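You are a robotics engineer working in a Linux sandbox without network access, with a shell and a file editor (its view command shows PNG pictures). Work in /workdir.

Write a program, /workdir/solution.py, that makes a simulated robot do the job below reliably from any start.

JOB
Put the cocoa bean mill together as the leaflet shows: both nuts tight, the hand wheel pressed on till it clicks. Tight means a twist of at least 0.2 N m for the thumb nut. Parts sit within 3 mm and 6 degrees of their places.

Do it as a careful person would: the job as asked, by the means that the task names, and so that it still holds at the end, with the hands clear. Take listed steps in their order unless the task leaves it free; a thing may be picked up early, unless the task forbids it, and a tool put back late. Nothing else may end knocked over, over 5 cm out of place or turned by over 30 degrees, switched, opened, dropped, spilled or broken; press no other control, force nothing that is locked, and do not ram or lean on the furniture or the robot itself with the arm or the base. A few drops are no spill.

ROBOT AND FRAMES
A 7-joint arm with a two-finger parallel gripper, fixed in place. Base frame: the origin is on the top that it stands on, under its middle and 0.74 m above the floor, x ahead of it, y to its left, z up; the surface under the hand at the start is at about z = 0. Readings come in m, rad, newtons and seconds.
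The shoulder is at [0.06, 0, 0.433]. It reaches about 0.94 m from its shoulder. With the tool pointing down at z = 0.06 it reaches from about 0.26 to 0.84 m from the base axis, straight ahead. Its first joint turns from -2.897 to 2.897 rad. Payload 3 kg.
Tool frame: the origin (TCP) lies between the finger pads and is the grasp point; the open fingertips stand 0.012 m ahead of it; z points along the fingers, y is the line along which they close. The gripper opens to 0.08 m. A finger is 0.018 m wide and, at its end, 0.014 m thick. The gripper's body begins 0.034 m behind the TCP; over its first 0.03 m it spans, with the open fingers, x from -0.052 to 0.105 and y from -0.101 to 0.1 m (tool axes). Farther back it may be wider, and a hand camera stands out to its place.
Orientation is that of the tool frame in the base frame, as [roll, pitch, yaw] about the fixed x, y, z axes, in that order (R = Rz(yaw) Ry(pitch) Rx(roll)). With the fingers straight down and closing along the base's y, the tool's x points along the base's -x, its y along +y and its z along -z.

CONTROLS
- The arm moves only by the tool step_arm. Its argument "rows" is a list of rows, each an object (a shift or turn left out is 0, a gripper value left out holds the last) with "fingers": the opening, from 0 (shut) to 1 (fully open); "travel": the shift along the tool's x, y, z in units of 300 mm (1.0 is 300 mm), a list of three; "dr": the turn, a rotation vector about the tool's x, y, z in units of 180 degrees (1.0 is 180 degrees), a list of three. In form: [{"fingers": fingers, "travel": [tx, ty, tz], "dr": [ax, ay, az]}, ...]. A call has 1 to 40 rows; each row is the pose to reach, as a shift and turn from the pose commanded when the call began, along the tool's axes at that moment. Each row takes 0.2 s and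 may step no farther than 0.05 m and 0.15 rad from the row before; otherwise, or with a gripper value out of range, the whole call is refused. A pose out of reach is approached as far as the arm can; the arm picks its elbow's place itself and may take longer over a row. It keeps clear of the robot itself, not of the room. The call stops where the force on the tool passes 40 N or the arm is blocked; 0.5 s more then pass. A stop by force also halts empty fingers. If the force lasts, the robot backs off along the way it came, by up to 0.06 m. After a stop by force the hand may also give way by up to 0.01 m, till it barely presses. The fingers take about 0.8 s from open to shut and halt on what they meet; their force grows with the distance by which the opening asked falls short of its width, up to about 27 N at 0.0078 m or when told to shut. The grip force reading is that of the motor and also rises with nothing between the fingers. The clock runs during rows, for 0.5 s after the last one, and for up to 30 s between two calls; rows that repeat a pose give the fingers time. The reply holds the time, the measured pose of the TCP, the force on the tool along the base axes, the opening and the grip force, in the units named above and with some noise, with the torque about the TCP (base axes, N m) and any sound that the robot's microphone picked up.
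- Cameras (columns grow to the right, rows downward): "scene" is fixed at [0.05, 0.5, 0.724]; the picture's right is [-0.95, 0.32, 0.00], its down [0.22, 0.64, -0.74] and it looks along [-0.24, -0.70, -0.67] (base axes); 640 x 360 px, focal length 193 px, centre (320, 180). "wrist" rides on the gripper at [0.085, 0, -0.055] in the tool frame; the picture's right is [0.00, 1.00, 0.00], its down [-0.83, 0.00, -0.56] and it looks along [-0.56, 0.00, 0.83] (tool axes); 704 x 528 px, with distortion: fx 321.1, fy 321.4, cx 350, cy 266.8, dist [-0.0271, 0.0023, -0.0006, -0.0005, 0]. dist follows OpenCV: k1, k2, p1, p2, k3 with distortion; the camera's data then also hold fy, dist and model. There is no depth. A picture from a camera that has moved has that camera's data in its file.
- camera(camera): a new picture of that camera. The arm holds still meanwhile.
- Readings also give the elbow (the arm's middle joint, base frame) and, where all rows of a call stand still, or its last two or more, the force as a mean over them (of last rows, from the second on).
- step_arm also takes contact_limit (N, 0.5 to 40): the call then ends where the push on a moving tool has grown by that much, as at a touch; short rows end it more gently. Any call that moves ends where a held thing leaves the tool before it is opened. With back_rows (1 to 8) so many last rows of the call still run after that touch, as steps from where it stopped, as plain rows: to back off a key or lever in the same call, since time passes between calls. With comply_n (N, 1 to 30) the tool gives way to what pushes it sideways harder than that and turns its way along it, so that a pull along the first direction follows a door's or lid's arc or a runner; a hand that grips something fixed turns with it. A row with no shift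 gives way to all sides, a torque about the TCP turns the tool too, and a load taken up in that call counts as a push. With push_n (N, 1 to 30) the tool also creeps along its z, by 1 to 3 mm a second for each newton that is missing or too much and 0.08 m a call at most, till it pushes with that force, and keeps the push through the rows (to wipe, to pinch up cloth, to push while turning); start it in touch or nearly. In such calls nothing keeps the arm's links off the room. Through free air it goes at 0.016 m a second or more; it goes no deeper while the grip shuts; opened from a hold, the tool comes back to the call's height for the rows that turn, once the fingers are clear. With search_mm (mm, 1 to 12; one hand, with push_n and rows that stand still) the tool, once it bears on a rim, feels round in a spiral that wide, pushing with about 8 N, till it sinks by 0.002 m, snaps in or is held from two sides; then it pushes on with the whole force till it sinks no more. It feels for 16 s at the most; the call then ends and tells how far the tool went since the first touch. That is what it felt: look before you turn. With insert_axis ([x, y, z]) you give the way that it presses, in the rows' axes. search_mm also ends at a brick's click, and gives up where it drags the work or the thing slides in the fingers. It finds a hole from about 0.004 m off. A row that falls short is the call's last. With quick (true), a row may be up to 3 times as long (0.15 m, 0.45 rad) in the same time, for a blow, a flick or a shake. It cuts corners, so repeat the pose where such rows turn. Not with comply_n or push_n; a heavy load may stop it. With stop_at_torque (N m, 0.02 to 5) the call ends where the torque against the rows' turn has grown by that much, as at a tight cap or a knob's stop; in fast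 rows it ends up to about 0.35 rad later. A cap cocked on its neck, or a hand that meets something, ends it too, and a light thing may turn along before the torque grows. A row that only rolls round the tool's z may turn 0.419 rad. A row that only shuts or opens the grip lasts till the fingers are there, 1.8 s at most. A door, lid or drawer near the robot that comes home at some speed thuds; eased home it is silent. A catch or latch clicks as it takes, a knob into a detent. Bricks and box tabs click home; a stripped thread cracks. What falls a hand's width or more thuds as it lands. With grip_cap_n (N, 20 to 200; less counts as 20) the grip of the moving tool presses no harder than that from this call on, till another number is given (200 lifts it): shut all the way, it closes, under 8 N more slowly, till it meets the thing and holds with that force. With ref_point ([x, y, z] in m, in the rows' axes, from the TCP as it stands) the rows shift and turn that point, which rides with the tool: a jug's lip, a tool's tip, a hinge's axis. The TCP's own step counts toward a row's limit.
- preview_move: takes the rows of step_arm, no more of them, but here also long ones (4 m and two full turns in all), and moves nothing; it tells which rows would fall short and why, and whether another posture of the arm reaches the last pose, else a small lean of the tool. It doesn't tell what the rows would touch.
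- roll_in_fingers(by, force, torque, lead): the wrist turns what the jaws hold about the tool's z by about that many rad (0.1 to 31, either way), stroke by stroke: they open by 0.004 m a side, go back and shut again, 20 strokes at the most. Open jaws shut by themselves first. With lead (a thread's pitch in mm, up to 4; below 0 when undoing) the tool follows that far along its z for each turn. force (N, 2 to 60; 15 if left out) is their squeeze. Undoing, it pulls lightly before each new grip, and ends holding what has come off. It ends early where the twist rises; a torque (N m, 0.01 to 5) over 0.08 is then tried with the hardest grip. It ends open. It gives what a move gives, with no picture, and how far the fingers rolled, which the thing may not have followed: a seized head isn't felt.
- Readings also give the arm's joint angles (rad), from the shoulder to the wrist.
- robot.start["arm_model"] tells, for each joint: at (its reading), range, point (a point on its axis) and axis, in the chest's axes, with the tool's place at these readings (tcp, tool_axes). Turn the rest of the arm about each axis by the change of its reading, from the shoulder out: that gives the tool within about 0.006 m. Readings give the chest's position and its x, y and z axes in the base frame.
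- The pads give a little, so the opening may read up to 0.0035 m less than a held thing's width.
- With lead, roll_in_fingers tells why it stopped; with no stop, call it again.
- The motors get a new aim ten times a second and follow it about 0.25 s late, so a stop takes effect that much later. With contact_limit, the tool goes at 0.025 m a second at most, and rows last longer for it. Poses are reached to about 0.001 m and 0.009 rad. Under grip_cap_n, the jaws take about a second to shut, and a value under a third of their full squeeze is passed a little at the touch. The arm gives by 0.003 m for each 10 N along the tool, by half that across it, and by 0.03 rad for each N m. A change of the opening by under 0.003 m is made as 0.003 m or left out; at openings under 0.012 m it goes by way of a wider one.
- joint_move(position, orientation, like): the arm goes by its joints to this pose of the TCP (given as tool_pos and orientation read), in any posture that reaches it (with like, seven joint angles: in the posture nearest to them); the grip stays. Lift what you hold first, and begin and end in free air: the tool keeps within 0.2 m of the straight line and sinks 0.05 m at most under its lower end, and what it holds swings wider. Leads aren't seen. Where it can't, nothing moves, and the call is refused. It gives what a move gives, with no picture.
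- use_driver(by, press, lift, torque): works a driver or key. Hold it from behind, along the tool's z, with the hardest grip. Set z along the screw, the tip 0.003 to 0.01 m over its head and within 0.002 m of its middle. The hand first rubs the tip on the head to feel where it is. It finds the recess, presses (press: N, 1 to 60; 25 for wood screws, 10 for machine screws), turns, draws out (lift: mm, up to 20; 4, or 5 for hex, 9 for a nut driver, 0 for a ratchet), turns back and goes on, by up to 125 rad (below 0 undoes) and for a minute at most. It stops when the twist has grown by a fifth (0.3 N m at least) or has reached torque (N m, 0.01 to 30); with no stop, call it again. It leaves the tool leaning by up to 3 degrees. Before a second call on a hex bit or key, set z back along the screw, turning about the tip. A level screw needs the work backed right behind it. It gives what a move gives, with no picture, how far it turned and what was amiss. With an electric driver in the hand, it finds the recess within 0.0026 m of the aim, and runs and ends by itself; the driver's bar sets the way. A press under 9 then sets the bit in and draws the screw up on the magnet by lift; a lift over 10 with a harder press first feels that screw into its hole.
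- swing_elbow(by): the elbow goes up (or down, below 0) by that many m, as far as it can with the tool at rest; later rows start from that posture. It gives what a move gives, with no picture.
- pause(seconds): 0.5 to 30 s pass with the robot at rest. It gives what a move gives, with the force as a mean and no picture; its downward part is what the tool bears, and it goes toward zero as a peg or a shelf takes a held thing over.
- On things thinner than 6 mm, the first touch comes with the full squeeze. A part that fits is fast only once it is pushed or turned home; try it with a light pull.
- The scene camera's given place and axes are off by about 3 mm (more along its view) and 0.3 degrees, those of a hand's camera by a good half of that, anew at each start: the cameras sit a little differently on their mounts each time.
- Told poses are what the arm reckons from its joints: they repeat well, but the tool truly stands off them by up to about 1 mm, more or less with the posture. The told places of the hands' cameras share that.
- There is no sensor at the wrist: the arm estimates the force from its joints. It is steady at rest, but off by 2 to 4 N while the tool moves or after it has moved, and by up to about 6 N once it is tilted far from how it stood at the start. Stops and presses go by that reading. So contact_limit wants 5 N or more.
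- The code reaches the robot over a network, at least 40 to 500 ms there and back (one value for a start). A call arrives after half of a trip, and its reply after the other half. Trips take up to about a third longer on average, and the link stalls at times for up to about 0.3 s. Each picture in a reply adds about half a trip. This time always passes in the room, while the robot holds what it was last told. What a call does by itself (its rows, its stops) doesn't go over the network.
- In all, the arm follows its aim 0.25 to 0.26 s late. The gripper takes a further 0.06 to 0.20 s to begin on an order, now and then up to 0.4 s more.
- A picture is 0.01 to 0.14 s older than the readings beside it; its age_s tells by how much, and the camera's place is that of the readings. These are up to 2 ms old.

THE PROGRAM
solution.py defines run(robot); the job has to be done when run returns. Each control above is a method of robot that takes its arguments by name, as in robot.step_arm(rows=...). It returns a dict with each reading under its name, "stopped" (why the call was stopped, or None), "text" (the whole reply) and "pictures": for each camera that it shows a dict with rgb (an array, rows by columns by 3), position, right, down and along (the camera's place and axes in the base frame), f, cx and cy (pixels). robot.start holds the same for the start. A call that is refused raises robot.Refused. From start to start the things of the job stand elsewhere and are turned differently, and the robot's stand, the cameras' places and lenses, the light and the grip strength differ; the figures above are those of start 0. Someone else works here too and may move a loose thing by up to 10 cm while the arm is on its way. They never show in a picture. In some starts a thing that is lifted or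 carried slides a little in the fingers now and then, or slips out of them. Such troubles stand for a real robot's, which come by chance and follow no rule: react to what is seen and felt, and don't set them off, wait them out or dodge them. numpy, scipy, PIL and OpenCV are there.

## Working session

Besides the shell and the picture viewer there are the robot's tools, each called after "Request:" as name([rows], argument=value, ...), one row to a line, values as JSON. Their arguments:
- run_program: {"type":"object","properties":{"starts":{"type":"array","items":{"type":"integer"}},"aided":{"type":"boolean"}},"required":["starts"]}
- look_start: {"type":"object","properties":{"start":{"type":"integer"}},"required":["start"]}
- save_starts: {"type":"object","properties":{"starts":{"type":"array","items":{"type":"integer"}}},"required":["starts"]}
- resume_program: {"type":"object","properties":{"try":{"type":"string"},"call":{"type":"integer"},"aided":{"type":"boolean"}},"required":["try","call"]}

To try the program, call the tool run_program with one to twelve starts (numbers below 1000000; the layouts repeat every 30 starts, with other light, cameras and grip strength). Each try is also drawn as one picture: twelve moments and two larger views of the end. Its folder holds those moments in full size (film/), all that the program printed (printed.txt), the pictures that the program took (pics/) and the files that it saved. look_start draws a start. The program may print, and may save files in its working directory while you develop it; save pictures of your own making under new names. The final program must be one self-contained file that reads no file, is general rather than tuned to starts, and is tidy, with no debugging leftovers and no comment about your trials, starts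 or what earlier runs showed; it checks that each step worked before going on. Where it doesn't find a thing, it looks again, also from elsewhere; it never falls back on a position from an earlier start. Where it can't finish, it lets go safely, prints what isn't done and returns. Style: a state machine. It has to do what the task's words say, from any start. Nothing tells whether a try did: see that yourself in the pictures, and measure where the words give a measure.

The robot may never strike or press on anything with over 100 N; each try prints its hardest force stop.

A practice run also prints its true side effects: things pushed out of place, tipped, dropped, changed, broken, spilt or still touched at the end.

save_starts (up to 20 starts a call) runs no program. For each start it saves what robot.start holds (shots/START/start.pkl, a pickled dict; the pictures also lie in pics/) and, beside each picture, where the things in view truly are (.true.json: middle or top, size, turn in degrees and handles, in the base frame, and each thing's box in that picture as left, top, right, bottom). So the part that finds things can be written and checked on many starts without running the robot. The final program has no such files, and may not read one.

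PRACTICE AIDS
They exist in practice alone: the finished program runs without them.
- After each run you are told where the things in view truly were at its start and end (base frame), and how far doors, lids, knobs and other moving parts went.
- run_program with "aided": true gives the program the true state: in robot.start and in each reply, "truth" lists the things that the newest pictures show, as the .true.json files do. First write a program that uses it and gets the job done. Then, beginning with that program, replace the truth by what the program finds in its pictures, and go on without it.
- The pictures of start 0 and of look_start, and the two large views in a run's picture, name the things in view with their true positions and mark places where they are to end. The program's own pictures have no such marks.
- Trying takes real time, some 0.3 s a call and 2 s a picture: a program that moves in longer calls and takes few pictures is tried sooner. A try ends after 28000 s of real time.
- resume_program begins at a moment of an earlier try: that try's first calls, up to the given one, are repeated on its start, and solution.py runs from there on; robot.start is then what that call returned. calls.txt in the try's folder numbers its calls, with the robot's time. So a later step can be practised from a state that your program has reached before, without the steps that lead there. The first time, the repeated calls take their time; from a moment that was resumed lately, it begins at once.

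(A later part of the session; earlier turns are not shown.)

Request:
run_program(starts=[133,135,136,137,138,139,140,141,142,143,144,145], aided=true)

```text
start 133: the program ran to its end; ended at 1051 s after 422 calls; force stops 0; side effects: none; picture: runs/030_start133/film.png
truly, at the start (base frame, m): brass bearing block middle [0.149, 0.583, 0.009], turned 86.0 degrees; clamp bar middle [0.375, 0.195, 0.006], turned -66.0 degrees; brass bearing block middle [0.372, 0.74, 0.009], turned 179.0 degrees; clamp bar middle [0.072, 0.434, 0.006], turned -35.0 degrees; drive roller middle [0.326, 0.59, 0.027], turned -167.0 degrees; idle roller middle [0.388, 0.614, 0.027], turned -167.0 degrees; bean hopper middle [0.433, 0.026, 0.054], turned 105.0 degrees; nib pan middle [0.219, 0.043, 0.015], turned 53.0 degrees; thumb nut middle [0.252, 0.494, 0.008], turned -16.0 degrees; thumb nut middle [0.154, 0.231, 0.008], turned -50.0 degrees; hand wheel middle [0.274, 0.218, 0.015], turned -101.0 degrees; roller rest middle [0.355, 0.606, 0.015], turned -77.0 degrees; leaflet middle [0.574, 0.413, 0.133], turned -88.0 degrees
truly, at the end (base frame, m): brass bearing block middle [0.268, 0.421, 0.071], turned 90.0 degrees; clamp bar middle [0.269, 0.319, 0.086], turned -90.0 degrees; clamp bar middle [0.268, 0.421, 0.086], turned -90.0 degrees; drive roller middle [0.25, 0.362, 0.074], turned -180.0 degrees; idle roller middle [0.287, 0.37, 0.074], turned 180.0 degrees; bean hopper middle [0.268, 0.371, 0.098], turned 90.0 degrees; nib pan middle [0.258, 0.37, 0.021], turned -90.0 degrees; thumb nut middle [0.268, 0.421, 0.099], turned 38.0 degrees; thumb nut middle [0.268, 0.319, 0.099], turned 178.0 degrees; hand wheel middle [0.25, 0.292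, 0.074], turned 0.0 degrees; roller rest middle [0.355, 0.606, 0.015], turned -77.0 degrees; leaflet middle [0.574, 0.413, 0.133], turned -88.0 degrees
[mislay] right thumb nut t=533 #224 real 558 the part is not where it was
[mislay] right thumb nut t=583 #252 real 600 the part slipped from the fingers
[finish]  t=1051 #422 real 1027

start 135: the program ran to its end; ended at 1222 s after 428 calls; force stops 0; side effects: none; picture: runs/030_start135/film.png
truly, at the start (base frame, m): brass bearing block middle [0.453, 0.701, 0.009], turned -176.0 degrees; clamp bar middle [0.34, 0.724, 0.006], turned 17.0 degrees; brass bearing block middle [0.385, 0.513, 0.009], turned -32.0 degrees; clamp bar middle [0.425, 0.406, 0.006], turned 174.0 degrees; drive roller middle [0.149, 0.699, 0.027], turned 159.0 degrees; idle roller middle [0.213, 0.684, 0.027], turned 159.0 degrees; bean hopper middle [0.347, 0.052, 0.054], turned 116.0 degrees; nib pan middle [0.371, 0.255, 0.015], turned 180.0 degrees; thumb nut middle [0.121, 0.479, 0.008], turned 117.0 degrees; thumb nut middle [0.062, 0.237, 0.008], turned -13.0 degrees; hand wheel middle [0.152, 0.318, 0.015], turned -77.0 degrees; roller rest middle [0.182, 0.696, 0.015], turned -111.0 degrees
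truly, at the end (base frame, m): brass bearing block middle [0.268, 0.419, 0.071], turned 89.0 degrees; clamp bar middle [0.268, 0.522, 0.086], turned -90.0 degrees; brass bearing block middle [0.268, 0.521, 0.071], turned -90.0 degrees; clamp bar middle [0.268, 0.419, 0.086], turned 90.0 degrees; drive roller middle [0.249, 0.462, 0.074], turned -180.0 degrees; idle roller middle [0.287, 0.47, 0.074], turned 180.0 degrees; bean hopper middle [0.268, 0.47, 0.098], turned 91.0 degrees; nib pan middle [0.258, 0.47, 0.021], turned -90.0 degrees; thumb nut middle [0.268, 0.521, 0.099], turned 93.0 degrees; thumb nut middle [0.268, 0.419, 0.099], turned -103.0 degrees; hand wheel middle [0.249, 0.392, 0.074], turned -180.0 degrees; roller rest middle [0.182, 0.696, 0.015], turned -111.0 degrees; leaflet middle [0.599, 0.556, 0.133], turned -91.0 degrees
[finish]  t=1221 #428 real 1159

start 136: the program ran to its end; ended at 957 s after 373 calls; force stops 0; side effects: none; picture: runs/030_start136/film.png
truly, at the start (base frame, m): brass bearing block middle [0.509, 0.42, 0.009], turned 116.0 degrees; clamp bar middle [0.454, 0.139, 0.006], turned 95.0 degrees; brass bearing block middle [0.382, 0.078, 0.009], turned -58.0 degrees; drive roller middle [0.277, 0.3, 0.027], turned -119.0 degrees; idle roller middle [0.301, 0.362, 0.027], turned -119.0 degrees; bean hopper middle [0.624, 0.03, 0.054], turned -148.0 degrees; nib pan middle [0.878, 0.129, 0.015], turned -64.0 degrees; thumb nut middle [0.599, 0.18, 0.008], turned 102.0 degrees; thumb nut middle [0.398, 0.358, 0.008], turned 41.0 degrees; hand wheel middle [0.829, 0.336, 0.015], turned 69.0 degrees; roller rest middle [0.284, 0.333, 0.015], turned -29.0 degrees; leaflet middle [0.496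, 0.58, 0.133], turned -1.0 degrees
truly, at the end (base frame, m): brass bearing block middle [0.582, 0.268, 0.071], turned 0.0 degrees; clamp bar middle [0.581, 0.268, 0.086], turned 0.0 degrees; brass bearing block middle [0.479, 0.268, 0.071], turned 180.0 degrees; clamp bar middle [0.479, 0.268, 0.086], turned 0.0 degrees; drive roller middle [0.538, 0.249, 0.074], turned -90.0 degrees; idle roller middle [0.529, 0.287, 0.074], turned -90.0 degrees; bean hopper middle [0.53, 0.268, 0.098], turned 0.0 degrees; nib pan middle [0.53, 0.258, 0.021], turned 0.0 degrees; thumb nut middle [0.581, 0.268, 0.099], turned 45.0 degrees; thumb nut middle [0.479, 0.268, 0.099], turned 76.0 degrees; hand wheel middle [0.608, 0.249, 0.074], turned 90.0 degrees; roller rest middle [0.284, 0.333, 0.015], turned -29.0 degrees; leaflet middle [0.496, 0.58, 0.133], turned -1.0 degrees
[finish]  t=957 #373 real 1022

start 137: the program ran to its end; ended at 1038 s after 372 calls; force stops 0; side effects: none; picture: runs/030_start137/film.png
truly, at the start (base frame, m): brass bearing block middle [0.666, 0.083, 0.009], turned 13.0 degrees; clamp bar middle [0.391, -0.046, 0.006], turned 168.0 degrees; brass bearing block middle [0.287, 0.135, 0.009], turned -91.0 degrees; clamp bar middle [0.456, 0.261, 0.006], turned -24.0 degrees; drive roller middle [0.286, 0.206, 0.027], turned -93.0 degrees; idle roller middle [0.281, 0.273, 0.027], turned -93.0 degrees; bean hopper middle [0.923, 0.093, 0.054], turned -134.0 degrees; nib pan middle [0.77, 0.053, 0.015], turned -139.0 degrees; thumb nut middle [0.517, 0.02, 0.008], turned -163.0 degrees; thumb nut middle [0.852, 0.23, 0.008], turned -111.0 degrees; hand wheel middle [0.608, 0.255, 0.015], turned -150.0 degrees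; leaflet middle [0.407, 0.473, 0.133], turned 8.0 degrees; roller rest middle [0.279, 0.239, 0.015], turned -3.0 degrees
truly, at the end (base frame, m): brass bearing block middle [0.479, 0.168, 0.071], turned 0.0 degrees; clamp bar middle [0.479, 0.168, 0.086], turned -180.0 degrees; brass bearing block middle [0.582, 0.168, 0.071], turned 0.0 degrees; clamp bar middle [0.581, 0.168, 0.086], turned 0.0 degrees; drive roller middle [0.538, 0.149, 0.074], turned 90.0 degrees; idle roller middle [0.53, 0.187, 0.074], turned -90.0 degrees; bean hopper middle [0.529, 0.168, 0.098], turned 0.0 degrees; nib pan middle [0.53, 0.158, 0.021], turned 0.0 degrees; thumb nut middle [0.479, 0.168, 0.099], turned -161.0 degrees; thumb nut middle [0.581, 0.168, 0.099], turned -158.0 degrees; hand wheel middle [0.608, 0.149, 0.074], turned -90.0 degrees; roller rest middle [0.279, 0.239, 0.015], turned -3.0 degrees; leaflet middle [0.407, 0.473, 0.133], turned 8.0 degrees
[finish]  t=1037 #372 real 1041

start 138: the program ran to its end; ended at 914 s after 367 calls; force stops 0; side effects: none; picture: runs/030_start138/film.png
truly, at the start (base frame, m): brass bearing block middle [0.395, 0.018, 0.009], turned -167.0 degrees; clamp bar middle [0.435, -0.237, 0.006], turned -179.0 degrees; brass bearing block middle [0.332, -0.07, 0.009], turned 47.0 degrees; clamp bar middle [0.324, 0.051, 0.006], turned -96.0 degrees; drive roller middle [0.245, -0.21, 0.027], turned -92.0 degrees; idle roller middle [0.238, -0.144, 0.027], turned -92.0 degrees; bean hopper middle [0.904, -0.071, 0.054], turned 180.0 degrees; nib pan middle [0.746, -0.015, 0.015], turned -62.0 degrees; thumb nut middle [0.593, 0.078, 0.008], turned -173.0 degrees; thumb nut middle [0.759,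 -0.199, 0.008], turned -144.0 degrees; hand wheel middle [0.536, -0.235, 0.015], turned -110.0 degrees; leaflet middle [0.394, 0.257, 0.133], turned -4.0 degrees
truly, at the end (base frame, m): brass bearing block middle [0.581, -0.032, 0.071], turned -180.0 degrees; clamp bar middle [0.479, -0.033, 0.086], turned -180.0 degrees; brass bearing block middle [0.479, -0.032, 0.071], turned -180.0 degrees; clamp bar middle [0.581, -0.033, 0.086], turned -180.0 degrees; drive roller middle [0.539, -0.051, 0.074], turned -90.0 degrees; idle roller middle [0.53, -0.013, 0.074], turned 90.0 degrees; bean hopper middle [0.53, -0.032, 0.098], turned -180.0 degrees; nib pan middle [0.53, -0.042, 0.021], turned 0.0 degrees; thumb nut middle [0.581, -0.032, 0.099], turned -15.0 degrees; thumb nut middle [0.479, -0.032, 0.099], turned -148.0 degrees; hand wheel middle [0.608, -0.051, 0.074], turned 90.0 degrees; roller rest middle [0.237, -0.178, 0.015], turned -2.0 degrees; leaflet middle [0.394, 0.257, 0.133], turned -4.0 degrees
[finish]  t=914 #367 real 959

start 139: the program ran to its end; ended at 1055 s after 454 calls; force stops 0; side effects: none; picture: runs/030_start139/film.png
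truly, at the start (base frame, m): clamp bar middle [0.593, -0.262, 0.006], turned 125.0 degrees; brass bearing block middle [0.447, -0.068, 0.009], turned -59.0 degrees; clamp bar middle [0.608, -0.122, 0.006], turned 149.0 degrees; drive roller middle [0.344, 0.051, 0.027], turned -130.0 degrees; idle roller middle [0.379, 0.107, 0.027], turned -130.0 degrees; bean hopper middle [0.854, -0.29, 0.054], turned -61.0 degrees; nib pan middle [0.654, -0.315, 0.015], turned -44.0 degrees; thumb nut middle [0.547, -0.401, 0.008], turned -41.0 degrees; thumb nut middle [0.778, -0.201, 0.008], turned 111.0 degrees; hand wheel middle [0.434, -0.455, 0.015], turned 153.0 degrees; leaflet middle [0.647, 0.097, 0.133], turned -39.0 degrees; roller rest middle [0.358, 0.081, 0.015], turned -40.0 degrees
truly, at the end (base frame, m): brass bearing block middle [0.53, -0.222, 0.071], turned 135.0 degrees; clamp bar middle [0.53, -0.22, 0.086], turned -45.0 degrees; brass bearing block middle [0.457, -0.149, 0.071], turned 135.0 degrees; clamp bar middle [0.457, -0.15, 0.086], turned -45.0 degrees; drive roller middle [0.486, -0.205, 0.074], turned 45.0 degrees; idle roller middle [0.507, -0.172, 0.074], turned -135.0 degrees; bean hopper middle [0.494, -0.185, 0.098], turned 135.0 degrees; nib pan middle [0.486, -0.192, 0.021], turned -45.0 degrees; thumb nut middle [0.458, -0.149, 0.099], turned -39.0 degrees; thumb nut middle [0.53, -0.221, 0.099], turned 81.0 degrees; hand wheel middle [0.536, -0.254, 0.074], turned 45.0 degrees; leaflet middle [0.647, 0.097, 0.133], turned -39.0 degrees; roller rest middle [0.358, 0.081, 0.015], turned -40.0 degrees
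[mislay] right bearing block t=149 #81 real 169 the part slipped from the fingers
[mislay] right bearing block t=227 #126 real 243 the part slipped from the fingers
[finish]  t=1055 #454 real 1091

start 140: the program ran to its end; ended at 1015 s after 411 calls; force stops 0; side effects: none; picture: runs/030_start140/film.png
truly, at the start (base frame, m): brass bearing block middle [0.674, 0.218, 0.009], turned 123.0 degrees; clamp bar middle [0.827, 0.248, 0.006], turned 29.0 degrees; brass bearing block middle [0.604, 0.035, 0.009], turned -114.0 degrees; clamp bar middle [0.572, 0.457, 0.006], turned -32.0 degrees; drive roller middle [0.692, 0.411, 0.027], turned 141.0 degrees; idle roller middle [0.749, 0.376, 0.027], turned 141.0 degrees; bean hopper middle [0.332, -0.176, 0.054], turned 10.0 degrees; nib pan middle [0.212, 0.054, 0.015], turned -54.0 degrees; thumb nut middle [0.502, 0.319, 0.008], turned 163.0 degrees; thumb nut middle [0.343, 0.008, 0.008], turned 94.0 degrees; hand wheel middle [0.353, 0.157, 0.015], turned -70.0 degrees
truly, at the end (base frame, m): brass bearing block middle [0.486, 0.107, 0.071], turned -135.0 degrees; clamp bar middle [0.486, 0.106, 0.086], turned -135.0 degrees; brass bearing block middle [0.558, 0.179, 0.071], turned 44.0 degrees; clamp bar middle [0.558, 0.179, 0.086], turned -135.0 degrees; drive roller middle [0.502, 0.15, 0.074], turned 135.0 degrees; idle roller middle [0.535, 0.13, 0.074], turned 135.0 degrees; bean hopper middle [0.522, 0.143, 0.098], turned 45.0 degrees; nib pan middle [0.515, 0.15, 0.021], turned -135.0 degrees; thumb nut middle [0.558, 0.179, 0.099], turned 131.0 degrees; thumb nut middle [0.486, 0.107, 0.099], turned 79.0 degrees; hand wheel middle [0.453, 0.101, 0.074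], turned 134.0 degrees; roller rest middle [0.723, 0.398, 0.015], turned -129.0 degrees; leaflet middle [0.798, -0.036, 0.133], turned -139.0 degrees
[mislay] right thumb nut t=566 #243 real 602 the part is not where it was
[finish]  t=1015 #411 real 1036

start 141: the program ran to its end; ended at 970 s after 389 calls; force stops 0; side effects: none; picture: runs/030_start141/film.png
truly, at the start (base frame, m): brass bearing block middle [0.634, 0.224, 0.009], turned -29.0 degrees; clamp bar middle [0.423, 0.127, 0.006], turned 118.0 degrees; brass bearing block middle [0.474, 0.373, 0.009], turned 77.0 degrees; clamp bar middle [0.299, 0.118, 0.006], turned 175.0 degrees; drive roller middle [0.225, 0.317, 0.027], turned -84.0 degrees; idle roller middle [0.21, 0.382, 0.027], turned -84.0 degrees; bean hopper middle [0.553, 0.088, 0.054], turned -93.0 degrees; nib pan middle [0.767, 0.35, 0.015], turned -31.0 degrees; thumb nut middle [0.627, 0.394, 0.008], turned -153.0 degrees; thumb nut middle [0.478, 0.444, 0.008], turned 135.0 degrees; hand wheel middle [0.676, 0.038, 0.015], turned -19.0 degrees; roller rest middle [0.213, 0.348, 0.015], turned 6.0 degrees; leaflet middle [0.516, 0.595, 0.133], turned -3.0 degrees
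truly, at the end (base frame, m): brass bearing block middle [0.429, 0.268, 0.071], turned 0.0 degrees; clamp bar middle [0.532, 0.268, 0.086], turned 180.0 degrees; clamp bar middle [0.429, 0.268, 0.086], turned 0.0 degrees; drive roller middle [0.489, 0.249, 0.074], turned -90.0 degrees; idle roller middle [0.48, 0.287, 0.074], turned -90.0 degrees; bean hopper middle [0.48, 0.268, 0.098], turned 0.0 degrees; nib pan middle [0.48, 0.258, 0.021], turned 0.0 degrees; thumb nut middle [0.531, 0.268, 0.099], turned -169.0 degrees; thumb nut middle [0.429, 0.268, 0.099], turned 107.0 degrees; hand wheel middle [0.559, 0.249, 0.074], turned -90.0 degrees; roller rest middle [0.213, 0.348, 0.015], turned 5.0 degrees; leaflet middle [0.516, 0.595, 0.133], turned -3.0 degrees
[finish]  t=970 #389 real 1032

start 142: the program ran to its end; ended at 1050 s after 410 calls; force stops 0; side effects: none; picture: runs/030_start142/film.png
truly, at the start (base frame, m): brass bearing block middle [0.36, -0.38, 0.009], turned 61.0 degrees; clamp bar middle [0.182, -0.289, 0.006], turned -19.0 degrees; brass bearing block middle [0.352, -0.554, 0.009], turned -142.0 degrees; clamp bar middle [0.379, -0.207, 0.006], turned -49.0 degrees; drive roller middle [0.226, -0.13, 0.027], turned -156.0 degrees; idle roller middle [0.283, -0.095, 0.027], turned -156.0 degrees; bean hopper middle [0.283, -0.817, 0.054], turned 163.0 degrees; nib pan middle [0.14, -0.75, 0.015], turned 31.0 degrees; thumb nut middle [0.125, -0.475, 0.008], turned 100.0 degrees; thumb nut middle [0.068, -0.503, 0.008], turned -70.0 degrees; hand wheel middle [0.241, -0.596, 0.015], turned 85.0 degrees
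truly, at the end (base frame, m): brass bearing block middle [0.268, -0.482, 0.071], turned -90.0 degrees; clamp bar middle [0.268, -0.38, 0.086], turned -90.0 degrees; brass bearing block middle [0.268, -0.379, 0.071], turned -90.0 degrees; clamp bar middle [0.268, -0.481, 0.086], turned -90.0 degrees; drive roller middle [0.249, -0.439, 0.074], turned 0.0 degrees; idle roller middle [0.287, -0.431, 0.074], turned 0.0 degrees; bean hopper middle [0.268, -0.43, 0.098], turned -90.0 degrees; nib pan middle [0.258, -0.431, 0.021], turned -90.0 degrees; thumb nut middle [0.268, -0.379, 0.099], turned 107.0 degrees; thumb nut middle [0.268, -0.481, 0.099], turned -58.0 degrees; hand wheel middle [0.249, -0.509, 0.074], turned 0.0 degrees; roller rest middle [0.252, -0.108, 0.015], turned -66.0 degrees; leaflet middle [0.557, -0.34, 0.133], turned -81.0 degrees
[finish]  t=1050 #410 real 1095

start 143: the program ran to its end; ended at 776 s after 271 calls; force stops 0; side effects: none; picture: runs/030_start143/film.png
truly, at the start (base frame, m): brass bearing block middle [0.756, -0.47, 0.009], turned -85.0 degrees; clamp bar middle [0.715, -0.05, 0.006], turned -127.0 degrees; brass bearing block middle [0.615, -0.393, 0.009], turned -103.0 degrees; clamp bar middle [0.561, -0.143, 0.006], turned -25.0 degrees; drive roller middle [0.748, -0.246, 0.027], turned 98.0 degrees; idle roller middle [0.765, -0.311, 0.027], turned 98.0 degrees; bean hopper middle [0.232, -0.076, 0.054], turned -97.0 degrees; nib pan middle [0.218, -0.353, 0.015], turned 142.0 degrees; thumb nut middle [0.588, -0.345, 0.008], turned -173.0 degrees; thumb nut middle [0.329, -0.25, 0.008], turned -7.0 degrees; hand wheel middle [0.026, -0.307, 0.015], turned 42.0 degrees; roller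 rest middle [0.761, -0.277, 0.015], turned -172.0 degrees
truly, at the end (base frame, m): brass bearing block middle [0.419, -0.268, 0.071], turned -180.0 degrees; clamp bar middle [0.419, -0.268, 0.086], turned -180.0 degrees; brass bearing block middle [0.522, -0.268, 0.071], turned 0.0 degrees; clamp bar middle [0.521, -0.268, 0.086], turned 0.0 degrees; drive roller middle [0.461, -0.249, 0.075], turned 90.0 degrees; idle roller middle [0.471, -0.287, 0.075], turned 90.0 degrees; bean hopper middle [0.232, -0.076, 0.054], turned -97.0 degrees; nib pan middle [0.218, -0.353, 0.015], turned 142.0 degrees; thumb nut middle [0.521, -0.268, 0.099], turned -178.0 degrees; hand wheel middle [0.026, -0.307, 0.015], turned 42.0 degrees; roller rest middle [0.761, -0.277, 0.015], turned -172.0 degrees; leaflet middle [0.475, -0.589, 0.133], turned 179.0 degrees
[give_up] left thumb nut t=772 #267 real 852 the nut does not come tight
[give_up] left thumb nut t=772 #267 real 852 the nut does not come tight

start 144: the program ran to its end; ended at 1020 s after 389 calls; force stops 0; side effects: none; picture: runs/030_start144/film.png
truly, at the start (base frame, m): brass bearing block middle [0.247, 0.116, 0.009], turned -16.0 degrees; clamp bar middle [0.527, -0.306, 0.006], turned 30.0 degrees; brass bearing block middle [0.385, 0.102, 0.009], turned -25.0 degrees; clamp bar middle [0.432, 0.041, 0.006], turned 16.0 degrees; drive roller middle [0.275, -0.037, 0.027], turned -129.0 degrees; idle roller middle [0.309, 0.02, 0.027], turned -129.0 degrees; bean hopper middle [0.78, -0.338, 0.054], turned 53.0 degrees; nib pan middle [0.698, -0.19, 0.015], turned -106.0 degrees; thumb nut middle [0.395, -0.086, 0.008], turned 84.0 degrees; thumb nut middle [0.646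, -0.275, 0.008], turned 134.0 degrees; hand wheel middle [0.601, -0.425, 0.015], turned -143.0 degrees
truly, at the end (base frame, m): brass bearing block middle [0.565, -0.186, 0.071], turned -45.0 degrees; clamp bar middle [0.494, -0.114, 0.086], turned 135.0 degrees; brass bearing block middle [0.493, -0.114, 0.071], turned 135.0 degrees; clamp bar middle [0.565, -0.187, 0.086], turned -45.0 degrees; drive roller middle [0.522, -0.169, 0.074], turned 45.0 degrees; idle roller middle [0.542, -0.136, 0.074], turned 45.0 degrees; bean hopper middle [0.529, -0.15, 0.098], turned 135.0 degrees; nib pan middle [0.522, -0.157, 0.021], turned -45.0 degrees; thumb nut middle [0.565, -0.186, 0.099], turned 85.0 degrees; thumb nut middle [0.493, -0.114, 0.099], turned 161.0 degrees; hand wheel middle [0.571, -0.218, 0.074], turned 45.0 degrees; roller rest middle [0.288, -0.006, 0.015], turned -39.0 degrees; leaflet middle [0.699, 0.124, 0.133], turned -49.0 degrees
[finish]  t=1020 #389 real 1032

start 145: the program ran to its end; ended at 1200 s after 513 calls; force stops 0; side effects: none; picture: runs/030_start145/film.png
truly, at the start (base frame, m): brass bearing block middle [0.509, 0.06, 0.009], turned -29.0 degrees; clamp bar middle [0.557, 0.148, 0.006], turned 56.0 degrees; brass bearing block middle [0.393, 0.078, 0.009], turned 108.0 degrees; bean hopper middle [0.845, 0.006, 0.054], turned -107.0 degrees; nib pan middle [0.67, 0.272, 0.015], turned -31.0 degrees; thumb nut middle [0.56, 0.233, 0.008], turned -39.0 degrees; thumb nut middle [0.771, 0.356, 0.008], turned 34.0 degrees; hand wheel middle [0.634, 0.044, 0.015], turned -16.0 degrees
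truly, at the end (base frame, m): brass bearing block middle [0.482, 0.168, 0.071], turned -180.0 degrees; clamp bar middle [0.379, 0.167, 0.086], turned 0.0 degrees; brass bearing block middle [0.378, 0.168, 0.071], turned 0.0 degrees; clamp bar middle [0.481, 0.168, 0.086], turned 180.0 degrees; drive roller middle [0.439, 0.149, 0.074], turned 90.0 degrees; idle roller middle [0.431, 0.187, 0.074], turned -90.0 degrees; bean hopper middle [0.43, 0.168, 0.098], turned 0.0 degrees; nib pan middle [0.43, 0.158, 0.021], turned 0.0 degrees; thumb nut middle [0.379, 0.168, 0.099], turned -127.0 degrees; thumb nut middle [0.481, 0.168, 0.099], turned -89.0 degrees; hand wheel middle [0.508, 0.149, 0.074], turned 90.0 degrees; roller rest middle [0.215, 0.233, 0.015], turned -14.0 degrees; leaflet middle [0.413, 0.5, 0.133], turned -1.0 degrees
[back_out] left bearing block t=107 #55 real 129 the part does not go in
[back_out] left bearing block t=122 #64 real 152 the part does not go in
[back_out] left bearing block t=137 #73 real 176 the part does not go in
[back_out] nib pan t=1147 #488 real 1183 the part does not go in
[finish]  t=1200 #513 real 1222
```

```bash
cd /workdir && awk '/^\[choose\] left thumb/{f=1} f{print}' runs/030_start143/log.txt | grep -v pause | cut -c1-420
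```

```text
[choose] left thumb nut t=364 #226 real 396 
   plan thumb nut at [-118.2   76.4    0. ] tilt 0 w27 o39 lean 0 cost 0.7 -> mill [-51.    0.  116.3] lean 0 cost 0.0
[approach] left thumb nut t=364 #226 real 396 
   #227 step_arm  -> [ 50.9   0.8 141. ] F[-1.4 -0.3 -0.1] w38.4 
   #228 joint_move  -> [-118.8   76.4  182.1] F[-1.9 -0.1 -0.5] w38.4 
   #229 joint_move  -> [-118.2   76.3  141.7] F[ 0.2 -0.8 -0.3] w38.4 
   p050 see_thing 0.86 n78 at [-118.2   76.9    0. ] moved [0.  0.5 0. ] rot [ 0.  0. -0.]
   p050 see_thing 0.87 n78 at [-118.2   77.    -0.1] moved [-0.   0.  -0.1] rot [-0. -0. -0.]
   #232 step_arm {'contact_limit': 10} -> [-118.2   76.4   45.8] F[-2.  -0.5 -1.7] w38.4 
   p051 see_thing 0.80 n130 at [-118.6   77.     0. ] moved [-0.4  0.1  0. ] rot [0. 0. 0.]
   p051 see_thing 0.81 n130 at [-118.6   76.9    0.1] moved [ 0.  -0.1  0.1] rot [0. 0. 0.]
[pick] left thumb nut t=375 #234 real 406 
   #235 step_arm {'contact_limit': 8} -> [-119.2   77.4   16.3] F[-1.3  0.3 -0.1] w38.4 
   #236 step_arm  -> [-119.2   77.4   16.1] F[-1.3  0.2 -0.1] w26.1 
[carry] left thumb nut t=380 #236 real 410 
   #237 step_arm  -> [-118.5   77.2   46.2] F[ 0.4 -0.2 -0.8] w26.1 
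   #238 step_arm  -> [-118.1   76.6   86.2] F[-0.8  0.  -0.7] w26.1 
   #239 step_arm  -> [-51.3  -0.2 203.5] F[-0.5 -0.9 -1.1] w26.1 
   #240 step_arm  -> [-52.2   0.4 163.7] F[-1.  -0.8 -0.7] w26.1 
   #241 step_arm {'contact_limit': 10} -> [-49.6  -0.3 138.4] F[-1.4 -0.8 -0.9] w26.1 
[line_up] left thumb nut t=388 #241 real 419 
   #242 step_arm {'contact_limit': 10} -> [-51.    0.4 138.5] F[-2.1 -1.1 -0.9] w26.1 
   p052 see_held 0.77 n112 at [ 0.3  0.2 16.6] moved [-0.2  0.2  0.5] rot [-0.1  0.   0. ]
   p052 see_mill 0.45 n1449 at [ 0.2  0.  -0.4] moved [ 0.2  0.  -0.4] rot [ 0. -0. -0.]
   #245 step_arm {'contact_limit': 10} -> [-51.4  -0.3 128.5] F[ 0.  -0.8 -0.8] w26.1 
   p053 see_held 0.75 n111 at [ 0.4  0.2 16.5] moved [ 0.1 -0.  -0. ] rot [ 0.1 -0.1 -0. ]
   p053 see_mill 0.44 n1422 at [ 0.1 -0.1 -0.5] moved [-0.1 -0.1 -0.1] rot [-0. -0.  0.]
[insert] left thumb nut t=392 #247 real 427 
   #248 step_arm {'contact_limit': 10} -> [-51.7   1.6 124.6] F[-0.8  0.5  0.5] w26.1 stopped in row 4: TOUCH
   #249 step_arm {'push_n': 10, 'search_mm': 3, 'insert_axis': [-0.003, 0.0, 1.0]} -> [-51.3   0.8 115.3] F[-0.8  0.1  0.6] w26.1 the tool went since the first touch: [0.0, 0.0, -0.0005] | stopped in row 3: it sank and bears again, or is held from two sides
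   depth left 7.5
[tighten] left thumb nut t=407 #249 real 445 
   #250 step_arm  -> [-51.2   0.8 115.3] F[-1.  -0.6  0.1] w35.1 
   #251 step_arm {'contact_limit': 10} -> [-51.   -0.1 115.2] F[-0.7 -0.1 -0.1] w35.1 
   #252 step_arm  -> [-51.1  -0.1 115.7] F[ 0.5 -1.4 -0.1] w26.1 
   #253 roll_in_fingers {'by': 31, 'force': 15, 'torque': 0.35, 'lead': 1.25} -> [-51.1   0.  112.4] F[0.1 0.5 0.3] w41.4 fingers rolled: 17.279 | strokes: 7
   #254 roll_in_fingers {'by': 31, 'force': 15, 'torque': 0.35, 'lead': 1.25} -> [-50.7   0.  109.5] F[-1.3 -0.8 -1.3] w41.4 fingers rolled: 15.708 | strokes: 6
   #255 step_arm {'contact_limit': 10} -> [-51.1   0.1 111.6] F[-1.  -0.5 -0.3] w41.4 
   #256 roll_in_fingers {'by': 31, 'force': 15, 'torque': 0.35, 'lead': 1.25} -> [-51.   -0.3 111.8] F[-0.4 -0.7 -0.6] w41.4 fingers rolled: 9.442 | strokes: 7
   #257 roll_in_fingers {'by': 31, 'force': 15, 'torque': 0.35, 'lead': 1.25} -> [-50.9  -0.4 111.6] F[-0.5 -1.2 -0.7] w25.5 fingers rolled: 0.035 | strokes: 5 | stopped: the arm has no room for the strokes
   #258 roll_in_fingers {'by': 31, 'force': 15, 'torque': 0.35, 'lead': 1.25} -> [-50.7  -0.4 111.3] F[-0.4 -0.6 -0.3] w25.2 fingers rolled: 0.035 | strokes: 5 | stopped: the arm has no room for the strokes
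   #259 roll_in_fingers {'by': 31, 'force': 15, 'torque': 0.35, 'lead': 1.25} -> [-50.4  -0.5 110.9] F[-0.5 -0.8 -0.8] w25.2 fingers rolled: 0.035 | strokes: 5 | stopped: the arm has no room for the strokes
   #260 step_arm {'contact_limit': 10} -> [-50.3  -0.5 110.9] F[-0.5 -0.2 -0.5] w24.9 
   #261 roll_in_fingers {'by': 31, 'force': 15, 'torque': 0.35, 'lead': 1.25} -> [-50.   -0.6 110.6] F[-0.4 -1.6 -0.5] w24.9 fingers rolled: 0.035 | strokes: 5 | stopped: the arm has no room for the strokes
   #262 step_arm {'contact_limit': 10} -> [-50.   -0.6 110.6] F[ 0.1 -1.2 -0.4] w24.6 
   #263 roll_in_fingers {'by': 31, 'force': 15, 'torque': 0.35, 'lead': 1.25} -> [-49.7  -0.7 110.5] F[-0.4  0.5  0. ] w24.6 fingers rolled: 0.035 | strokes: 5 | stopped: the arm has no room for the strokes
   #264 step_arm {'contact_limit': 10} -> [-49.7  -0.7 110.5] F[ 0.  -1.1 -0.7] w24.6 
   #265 roll_in_fingers {'by': 31, 'force': 15, 'torque': 0.35, 'lead': 1.25} -> [-49.4  -0.8 110. ] F[ 0.  -0.4  0.2] w24.6 fingers rolled: 0.035 | strokes: 5 | stopped: the arm has no room for the strokes
   #266 step_arm {'contact_limit': 10} -> [-49.4  -0.9 110. ] F[0.  0.2 0.4] w24.3 
   #267 step_arm  -> [-49.3  -0.4 110. ] F[-0.4 -0.4 -0.8] w34.5 
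[give_up] left thumb nut t=772 #267 real 852 the nut does not come tight
Not done: left thumb nut, right thumb nut, hand wheel, bean hopper, nib pan (the nut does not come tight).
   #268 step_arm  -> [-49.3  -0.5 110. ] F[-0.2 -0.6 -0.7] w34.5 out of reach, approached as far as the arm can: row 1 (row 1: joint 7 at its end (1 is at the shoulder); short by 0.01 m and 0.0 rad)
   #269 step_arm  -> [-49.3  -0.4 110. ] F[-0.5 -0.5 -0.7] w34.5 out of reach, approached as far as the arm can: row 1 (row 1: joint 7 at its end (1 is at the shoulder); short by 0.016 m and 0.0 rad)
   #270 step_arm {'contact_limit': 10} -> [-49.3  -0.4 110. ] F[-0.3 -0.7 -0.6] w34.5 out of reach, approached as far as the arm can: row 1 (row 1: joint 7 at its end (1 is at the shoulder); short by 0.005 m and 0.0 rad)
   #271 step_arm {'contact_limit': 10} -> [-49.3  -0.4 110. ] F[-0.3 -0.5 -0.7] w34.5 out of reach, approached as far as the arm can: row 1 (row 1: joint 7 at its end (1 is at the shoulder); short by 0.005 m and 0.0 rad)
```

```bash
cd /workdir && awk '/^\[choose\] left bearing/{f=1} f{print} /^\[choose\] right bearing/{exit}' runs/030_start145/log.txt | grep -v pause | cut -c1-330; echo ......; awk '/^\[level\]/{f=1} f{print}' runs/030_start145/log.txt | grep -v pause | cut -c1-250
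```

```text
[choose] left bearing block t=52 #28 real 51 
   plan bearing block at [  79.2 -107.3    0. ] tilt 0 w16 o28 lean 20 cost 2.1 -> mill [-51.    0.   79.8] lean 20 cost 2.0
[approach] left bearing block t=52 #28 real 51 
   #29 step_arm  -> [299.9  21.4 400.6] F[-0.7  0.7  0.5] w27.6 
   #30 joint_move  -> [  79.5 -107.2  143.1] F[ 1.9  0.3 -0.5] w27.6 
   p011 see_thing 0.82 n237 at [  79.1 -108.     0. ] moved [-0.1 -0.7  0. ] rot [ 0.  0. -0.]
   p011 see_thing 0.79 n237 at [  79.1 -108.2    0.2] moved [-0.1 -0.1  0.2] rot [ 0. -0.  0.]
   #33 step_arm {'contact_limit': 10} -> [  78.2 -108.1   47.4] F[ 0.8  0.8 -0.2] w27.6 
   p012 see_thing 0.64 n291 at [  79.1 -107.4    0. ] moved [-0.   0.6  0. ] rot [ 0.  0. -0.]
   p012 see_thing 0.82 n312 at [  78.7 -108.2    0.6] moved [-0.4 -0.8  0.6] rot [ 0. -0. -0.]
[pick] left bearing block t=68 #35 real 62 
   #36 step_arm {'contact_limit': 8} -> [  78.5 -107.5   18.4] F[0.8 0.1 1.3] w27.6 
   #37 step_arm  -> [  78.5 -107.6   18.5] F[1.2 0.  1.3] w16.0 
[carry] left bearing block t=73 #37 real 66 
   #38 step_arm  -> [  79.  -107.2   48.3] F[ 1.   1.2 -1.4] w16.0 
   #39 step_arm  -> [  79.8 -108.1   88.1] F[ 1.   3.6 -3.7] w16.0 
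   #40 step_arm  -> [ -7.1 -92.3 174.8] F[ 0.3  0.1 -1.1] w16.0 
   #41 joint_move  -> [ -6.7 -92.4 176. ] F[ 1.7  1.8 -2. ] w16.0 
   #42 step_arm  -> [-131.1  -41.4  253.5] F[ 0.7  0.4 -0.8] w16.0 
   #43 step_arm  -> [-70.1 -35.8 231.3] F[-0.2  0.6 -2. ] w16.0 
   #44 joint_move  -> [-70.6 -36.4 230.5] F[ 0.8 -0.3 -3. ] w16.0 
   #45 step_arm  -> [-50.8   0.6 165.3] F[ 0.3  0.2 -1.7] w16.0 
   #46 joint_move  -> [-50.9  -0.5 164.7] F[ 0.1  1.2 -2.1] w16.0 
   #47 step_arm {'contact_limit': 10} -> [-51.    0.3 140. ] F[ 1.   0.8 -0.4] w16.0 
[line_up] left bearing block t=93 #47 real 104 
   #48 step_arm {'contact_limit': 10} -> [-51.5   0.4 140. ] F[ 1.3  1.2 -0.5] w16.0 
   p013 see_held 0.93 n119 at [12.9 -0.1 22.5] moved [ 7.  -0.1  5. ] rot [ 0.1 16.9 -0.1]
   p013 see_mill 0.59 n1984 at [-0.4  0.2 -0.5] moved [-0.4  0.2 -0.5] rot [-0.1 -0.   0.1]
   #51 step_arm {'contact_limit': 10} -> [-50.9   3.7 139.7] F[ 1.5  1.6 -0.4] w16.0 
   p014 see_held 0.95 n119 at [12.7 -0.1 22.7] moved [-0.2 -0.   0.1] rot [ 0.  -0.1  0. ]
   p014 see_mill 0.68 n1553 at [-0.3 -0.  -0.4] moved [ 0.1 -0.3  0.1] rot [-0. -0.  0.]
[insert] left bearing block t=98 #53 real 114 
   #54 step_arm {'contact_limit': 10} -> [-51.4   4.5 120.3] F[2.6 3.3 1.8] w16.0 stopped in row 12: TOUCH
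   #55 step_arm {'push_n': 10, 'search_mm': 3, 'insert_axis': [0.599, -0.006, 0.801]} -> [-51.3   4.4 120.2] F[2.6 0.8 1.7] w16.0 the tool went since the first touch: [0.0001, -0.0001, -0.0001] | stopped in row 3: it sank and bears again, or is held from two sides
   depth left 33.1
[back_out] left bearing block t=107 #55 real 129 the part does not go in
   #56 step_arm  -> [-51.9   3.9 139.9] F[ 1.2  1.1 -2.2] w16.0 
[line_up] left bearing block t=108 #56 real 131 
   #57 step_arm {'contact_limit': 10} -> [-51.1   3.7 147.6] F[ 1.6  1.5 -3.3] w16.0 
   p015 see_held 0.92 n118 at [12.5 -0.1 22.5] moved [-0.2  0.  -0.2] rot [-0.1 -0.1  0. ]
   p015 see_mill 0.68 n1499 at [-0.1  0.  -0.1] moved [0.2 0.1 0.3] rot [0.1 0.  0.1]
   #60 step_arm {'contact_limit': 10} -> [-51.5   3.5 138.7] F[ 1.5  2.1 -0.1] w16.0 
   p016 see_held 0.92 n118 at [12.6 -0.1 22.4] moved [ 0.  0. -0.] rot [-0. -0.  0.]
   p016 see_mill 0.69 n1566 at [-0.4  0.2 -0.1] moved [-0.3  0.1 -0. ] rot [-0. -0. -0.]
[insert] left bearing block t=113 #62 real 140 
   #63 step_arm {'contact_limit': 10} -> [-51.3   4.3 120.3] F[2.3 2.  0.8] w16.0 stopped in row 11: TOUCH
   #64 step_arm {'push_n': 10, 'search_mm': 3, 'insert_axis': [0.6, -0.002, 0.8]} -> [-51.2   4.3 120.2] F[2.3 1.  0.8] w16.0 the tool went since the first touch: [0.0001, -0.0001, -0.0001] | stopped in row 3: it sank and bears again, or is held from two sides
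   depth left 33.1
[back_out] left bearing block t=122 #64 real 152 the part does not go in
   #65 step_arm  -> [-51.2   4.3 139.7] F[ 1.8  2.2 -2.4] w16.0 
[line_up] left bearing block t=123 #65 real 154 
   #66 step_arm {'contact_limit': 10} -> [-51.5   3.4 147.5] F[ 1.7  2.2 -3.8] w16.0 
   p017 see_held 0.96 n166 at [12.4 -0.  22.3] moved [-0.1  0.  -0.1] rot [-0.3 -0.1  0.1]
   p017 see_mill 0.67 n1501 at [-0.4 -0.1 -0. ] moved [-0.  -0.3  0.1] rot [ 0. -0.  0.]
   #69 step_arm {'contact_limit': 10} -> [-51.5   3.2 138.7] F[ 1.4  1.7 -2.5] w16.0 
   p018 see_held 0.96 n166 at [12.4  0.  22.4] moved [-0.  0.  0.] rot [-0.1  0.   0. ]
   p018 see_mill 0.69 n1557 at [-0.4  0.2 -0.1] moved [ 0.   0.3 -0.1] rot [-0.1 -0.  -0.1]
[insert] left bearing block t=128 #71 real 163 
   #72 step_arm {'contact_limit': 10} -> [-51.7   4.2 120. ] F[ 1.4  1.  -0.2] w16.0 stopped in row 11: TOUCH
   #73 step_arm {'push_n': 10, 'search_mm': 3, 'insert_axis': [0.597, 0.001, 0.802]} -> [-52.3   3.9 120. ] F[ 2.2 -0.4 -0.8] w16.0 the tool went since the first touch: [-0.0007, -0.0001, -0.0001] | stopped in row 3: it sank and bears again, or is held from two sides
   depth left 33.0
[back_out] left bearing block t=137 #73 real 176 the part does not go in
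   #74 step_arm  -> [-52.3   4.3 140.2] F[ 0.9  1.1 -2.2] w16.0 
[set_aside] left bearing block t=138 #74 real 178 
   #75 step_arm  -> [-51.2   0.  142.9] F[ 0.3  1.6 -2.2] w16.0 
   #76 step_arm {'contact_limit': 10} -> [-51.5  -0.5 156.7] F[ 0.3  0.4 -3.5] w16.0 
[carry] left bearing block t=140 #76 real 181 
   #77 step_arm  -> [-50.   -0.7 196.8] F[-1.   1.7 -3.7] w16.0 
   #78 step_arm  -> [ 38.9 138.5  88.9] F[ 0.2 -0.4 -0.3] w16.0 
   #79 step_arm {'contact_limit': 10} -> [ 38.8 138.3  65.2] F[1.4 0.8 0.2] w16.0 
[set_down] left bearing block t=146 #79 real 191 
   p019 see_held 0.92 n117 at [12.6 -0.  21.9] moved [ 0.3 -0.  -0.4] rot [ 0.1 -0.1 -0.1]
   #82 step_arm {'contact_limit': 6} -> [ 39.1 138.3  33.5] F[ 1.6  1.1 -0.1] w16.0 
   #83 step_arm  -> [ 39.  138.7  33.7] F[1.4 1.2 0.3] w23.9 
   #84 step_arm  -> [ 38.7 138.6  64.4] F[ 2.2  0.5 -0.8] w23.9 
   #85 step_arm  -> [ 39.8 139.3 159.3] F[ 0.6  0.1 -0.2] w23.9 
[mislay] left bearing block t=155 #85 real 202 
[search] left bearing block t=155 #85 real 202 
   #86 joint_move  -> [ 40.6 200.9 320.7] F[ 0.8  0.5 -1.9] w23.9 
   leads ['[ 40.4 146.5   8. ]']
[inspect] left bearing block t=161 #88 real 206 
   #89 joint_move  -> [ 70.6 116.  174. ] F[2.6 2.7 0.4] w23.9 
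   #92 joint_move  -> [ 52.1 188.3 174.4] F[ 1.2  1.2 -0.2] w23.9 
   #95 joint_move  -> [ 29.3 188.9 174.8] F[ 1.5  2.6 -1.6] w23.9 
   found bearing block at [ 40.1 145.8   8. ] up [1.0, 0.0, 0.0]
[choose] left bearing block t=176 #97 real 223 
   plan bearing block at [-36.6 -89.9   0. ] tilt 0 w16 o33 lean 0 cost 4.0 -> PARK [ 108.4 -211.8   23.6] lean 5 cost 2.1
[approach] left bearing block t=176 #97 real 228 
   #98 step_arm  -> [ 29.3 188.8 174.8] F[ 1.5  2.6 -1.6] w32.9 
   #99 joint_move  -> [ -65.8 -101.   142.9] F[ 2.8  1.5 -1.4] w32.9 
   p024 see_thing 0.55 n293 at [-36.6 -90.2   0. ] moved [-0.  -0.2  0. ] rot [ 0.  0. -0.]
   p024 see_thing 0.56 n293 at [-36.7 -90.2   0.2] moved [-0.1 -0.1  0.2] rot [ 0. -0. -0.]
   #102 step_arm {'contact_limit': 10} -> [ -66.  -101.    48.1] F[1.3 1.1 1.3] w32.9 
   p025 see_thing 0.57 n312 at [-36.6 -90.1   0. ] moved [-0.   0.1  0. ] rot [ 0.   0.  -0.2]
   p025 see_thing 0.59 n313 at [-37.1 -90.4   0.5] moved [-0.5 -0.3  0.5] rot [ 0. -0.  0.]
[pick] left bearing block t=194 #104 real 239 
   #105 step_arm {'contact_limit': 8} -> [ -66.8 -101.    18.1] F[0.  3.1 1.5] w32.9 
   #106 step_arm  -> [ -66.9 -101.1   18.2] F[-0.4  2.3  0.9] w15.8 
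[carry] left bearing block t=199 #106 real 243 
   #107 step_arm  -> [ -66.4 -101.1   47.8] F[-0.8  0.9 -2.5] w15.8 
   #108 step_arm  -> [ -35.8 -121.5  147.9] F[ 0.9  0.6 -3. ] w15.8 
   #109 step_arm  -> [ -65.9 -101.9  208.3] F[ 1.3  1.1 -2.9] w15.8 
   #110 step_arm  -> [  48.7 -185.1  181.8] F[ 1.   3.5 -2.3] w15.8 
   #111 joint_move  -> [  47.8 -185.7  181.4] F[ 0.7  3.6 -2.5] w15.8 
   #112 step_arm  -> [ 108.8 -211.6   78.5] F[ 1.4  2.  -0.2] w15.8 
   #113 joint_move  -> [ 108.2 -211.5   78.5] F[ 2.7  1.7 -0.4] w15.8 
   #114 step_arm {'contact_limit': 10} -> [ 108.3 -211.5   53.6] F[ 2.5  0.7 -1.4] w15.8 
[set_down] left bearing block t=213 #114 real 264 
   p026 see_held 0.77 n182 at [-32.4   0.5  17.4] moved [-0.1  0.5 -0.7] rot [ 0.1 -0.2 -0.6]
   #117 step_arm {'contact_limit': 6} -> [ 108.9 -212.    23.1] F[1.8 2.8 1.5] w15.8 stopped in row 14: TOUCH
   #118 step_arm  -> [ 108.8 -212.1   23.1] F[1.3 2.7 1.5] w23.8 
   #119 step_arm  -> [ 108.4 -211.8   54.2] F[ 1.6  3.4 -0.1] w23.8 
   #120 step_arm  -> [ 108.4 -211.   148.4] F[ 2.   2.4 -1.6] w23.8 
[choose] left bearing block t=223 #120 real 275 
   plan bearing block at [ 121.2 -241.     0. ] tilt 0 w16 o28 lean 0 cost 0.4 -> mill [-51.    0.   79.8] lean 0 cost 1.6
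[approach] left bearing block t=223 #120 real 276 
   #121 step_arm  -> [ 108.5 -211.2  148. ] F[ 1.9  2.4 -1.5] w27.7 
   #122 joint_move  -> [ 121.6 -241.2  142.6] F[ 2.   1.5 -0.4] w27.7 
   p027 see_thing 0.80 n215 at [ 121.7 -241.7    0. ] moved [ 0.5 -0.8  0. ] rot [ 0. -0.  0.]
   p027 see_thing 0.80 n215 at [ 121.7 -241.7    0.2] moved [-0.   0.   0.2] rot [-0. -0. -0.]
   #125 step_arm {'contact_limit': 10} -> [ 121.4 -241.7   48.3] F[1.7 1.1 0.5] w27.7 
   p028 see_thing 0.66 n327 at [ 121.7 -241.9    0. ] moved [ 0.  -0.2  0. ] rot [ 0. -0.  0.]
   p028 see_thing 0.67 n328 at [ 121.6 -241.6    0.4] moved [-0.1  0.3  0.4] rot [-0. -0. -0.]
[pick] left bearing block t=233 #127 real 284 
   #128 step_arm {'contact_limit': 8} -> [ 121.5 -241.6   18. ] F[0.8 2.  1.9] w27.7 
   #129 step_arm  -> [ 121.6 -242.    18.2] F[0.7 2.4 1.1] w16.0 
[carry] left bearing block t=238 #129 real 288 
   #130 step_arm  -> [ 121.7 -242.1   48.4] F[-0.3  2.9 -2.8] w16.0 
   #131 step_arm  -> [-51.4   0.2 164.5] F[ 2.9  1.1 -0.3] w16.0 
   #132 joint_move  -> [-51.1  -0.2 164.8] F[ 1.1  1.  -1.3] w16.0 
   #133 step_arm {'contact_limit': 10} -> [-51.5   0.2 140.4] F[1.9 0.3 1.3] w16.0 
[line_up] left bearing block t=246 #133 real 304 
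   #134 step_arm {'contact_limit': 10} -> [-50.6   0.1 139.6] F[1.5 0.6 0.4] w16.0 
   p029 see_held 0.77 n247 at [-0.2 -0.1 17.6] moved [-0.4 -0.1 -0.6] rot [-0.   0.2  0.1]
   p029 see_mill 0.60 n1784 at [-0.  -0.  -0.2] moved [-0.  -0.  -0.2] rot [-0.1 -0.   0.1]
   #137 step_arm {'contact_limit': 10} -> [-51.6   0.3 130.1] F[ 2.7 -0.6  0.5] w16.0 
   p030 see_held 0.79 n247 at [-0.2 -0.1 17.6] moved [-0. -0.  0.] rot [ 0. -0. -0.]
   p030 see_mill 0.58 n1832 at [-0.1  0.  -0.1] moved [-0.1  0.1  0. ] rot [-0.  0.  0.]
[insert] left bearing block t=251 #139 real 315 
   #140 step_arm {'contact_limit': 10} -> [-50.7   0.5 108.9] F[ 2.   1.2 -1.3] w16.0 stopped in row 12: TOUCH
   #141 step_arm {'push_n': 10, 'search_mm': 3, 'insert_axis': [0.009, -0.001, 1.0]} -> [-52.    0.4  79.6] F[ 2.7  2.5 -3.1] w16.0 the tool went since the first touch: [-0.001, -0.0003, -0.0002] | stopped in row 3: it sank and bears again, or is held from two sides
   depth left 0.3
[release] left bearing block t=262 #141 real 337 
   #142 step_arm  -> [-52.    0.3  79.5] F[ 0.9  1.2 -1.5] w20.9 
[check] left bearing block t=264 #142 real 339 
   p031 see_mill 0.51 n1944 at [-0.2 -0.1 -0. ] moved [-0.2 -0.2  0.1] rot [-0.1 -0.1 -0.1]
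   p031 see_on_mill 0.80 n212 at [-52.    0.2  62.6] moved [-0.7  0.2  0.9] rot [0.2 0.1 0.2]
[next_step] left bearing block t=265 #144 real 341 
   #145 step_arm  -> [-51.8   0.4 140.1] F[2.8 0.2 0.5] w20.9 
   #146 step_arm  -> [-51.6   0.2 142.9] F[2.9 0.2 0.2] w20.9 
[choose] right bearing block t=268 #146 real 344 
......
[level] nib pan t=1137 #482 real 1174 
   #483 step_arm {'contact_limit': 6} -> [   0.3 -179.3   19.3] F[0.5 1.2 0.4] w18.1 stopped in row 5: TOUCH
   #484 step_arm  -> [   0.3 -179.3   19.2] F[0.6 1.  1.4] w22.0 
   #485 step_arm {'contact_limit': 10} -> [   0.4 -179.1   19.2] F[0.5 1.6 1.1] w22.0 
   #486 step_arm  -> [   0.3 -179.2   19.2] F[1.  1.2 0.4] w18.1 
   #487 step_arm {'contact_limit': 10} -> [   0.  -180.1   28.2] F[ 0.9  1.2 -1.3] w18.1 
[insert] nib pan t=1144 #487 real 1181 
   #488 step_arm {'contact_limit': 10} -> [  -0.4 -164.8   28.2] F[ 0.7 -0.3  2.1] w17.7 stopped in row 9: TOUCH
   depth left 103.3
[back_out] nib pan t=1147 #488 real 1183 the part does not go in
   #489 step_arm  -> [  -0.1 -179.8   28. ] F[-0.1  2.   4.6] w17.7 
[level] nib pan t=1148 #489 real 1184 
   #490 step_arm {'contact_limit': 6} -> [  -0.5 -179.4   28. ] F[-3.   0.9 12.1] w17.7 stopped in row 3: TOUCH
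   #491 step_arm  -> [  -0.3 -179.4   28. ] F[0.8 1.9 1.4] w22.6 
   #492 step_arm {'contact_limit': 10} -> [  -0.1 -179.4   19.7] F[-0.3  1.7  2.2] w22.6 
   #493 step_arm  -> [  -0.1 -179.5   19.8] F[-0.7  0.4  4.2] w18.1 
   #494 step_arm {'contact_limit': 10} -> [  -0.5 -179.7   27.1] F[-0.5  2.3 -2.2] w18.1 
[insert] nib pan t=1155 #494 real 1190 
   #495 step_arm {'contact_limit': 10} -> [   0.  -117.8   27.8] F[1.2 1.1 0.8] w18.1 
   depth left 56.3
[leave_halfway] nib pan t=1161 #495 real 1197 
   #496 step_arm  -> [   0.1 -117.9   27.8] F[1.6 1.2 1.7] w22.0 
   #497 step_arm  -> [   0.1 -179.3   28.2] F[-0.1  3.6 -0.1] w22.0 
   #498 step_arm  -> [  -0.3 -179.4  144.2] F[ 0.1  2.3 -0.8] w22.0 
[push_home] nib pan t=1166 #498 real 1200 
   #499 step_arm  -> [  -0.1 -179.4  143.9] F[ 0.   2.3 -0.8] w0.0 
   #500 joint_move  -> [   0.7 -179.8  234.3] F[ 0.9  1.2 -0.2] w0.0 
   #501 joint_move  -> [ -60.3 -177.4  147.1] F[2.7 1.2 0.6] w0.0 
   #502 joint_move  -> [  -0.1 -149.1  230.7] F[ 2.4  1.4 -0.7] w0.0 
   #503 joint_move  -> [   0.3 -149.7  140.1] F[ 0.5  1.3 -0.7] w0.0 
   #504 step_arm {'contact_limit': 10} -> [   0.1 -148.2   24.8] F[0.3 1.5 1.2] w0.0 
   #505 step_arm {'contact_limit': 8} -> [ -0.2 -83.   25.3] F[ 0.8 -0.9  2.6] w0.0 
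   #506 step_arm  -> [   0.1 -149.2   25.1] F[1.3 4.  0.7] w0.0 
   #507 step_arm  -> [  -0.9 -148.4  141.1] F[ 1.3  2.  -1.5] w0.0 
   #508 joint_move  -> [  -1.1 -149.6  180.8] F[ 3.2  2.1 -0.9] w0.0 
   #509 joint_move  -> [ -12.  -148.5  142.3] F[ 0.1  2.2 -0.9] w0.0 
   #510 joint_move  -> [ 47.9 -72.8 235.9] F[ 1.4  0.6 -0.3] w0.0 
   #511 joint_move  -> [ 47.7 -73.4 144.6] F[1.1 1.2 1.8] w0.0 
   p092 see_mill 0.62 n796 at [ 0.1  0.1 -0.2] moved [ 0.1  0.1 -0.2] rot [ 0.  -0.1 -0.1]
   p092 see_on_mill 0.52 n142 at [-0.4  1.2  5.8] moved [-0.5  0.1  0.4] rot [-0.6 -0.5  1.2]
[next_step] nib pan t=1200 #513 real 1222 
[choose]  t=1200 #513 real 1222 
[finish]  t=1200 #513 real 1222 
The mill is put together.
```

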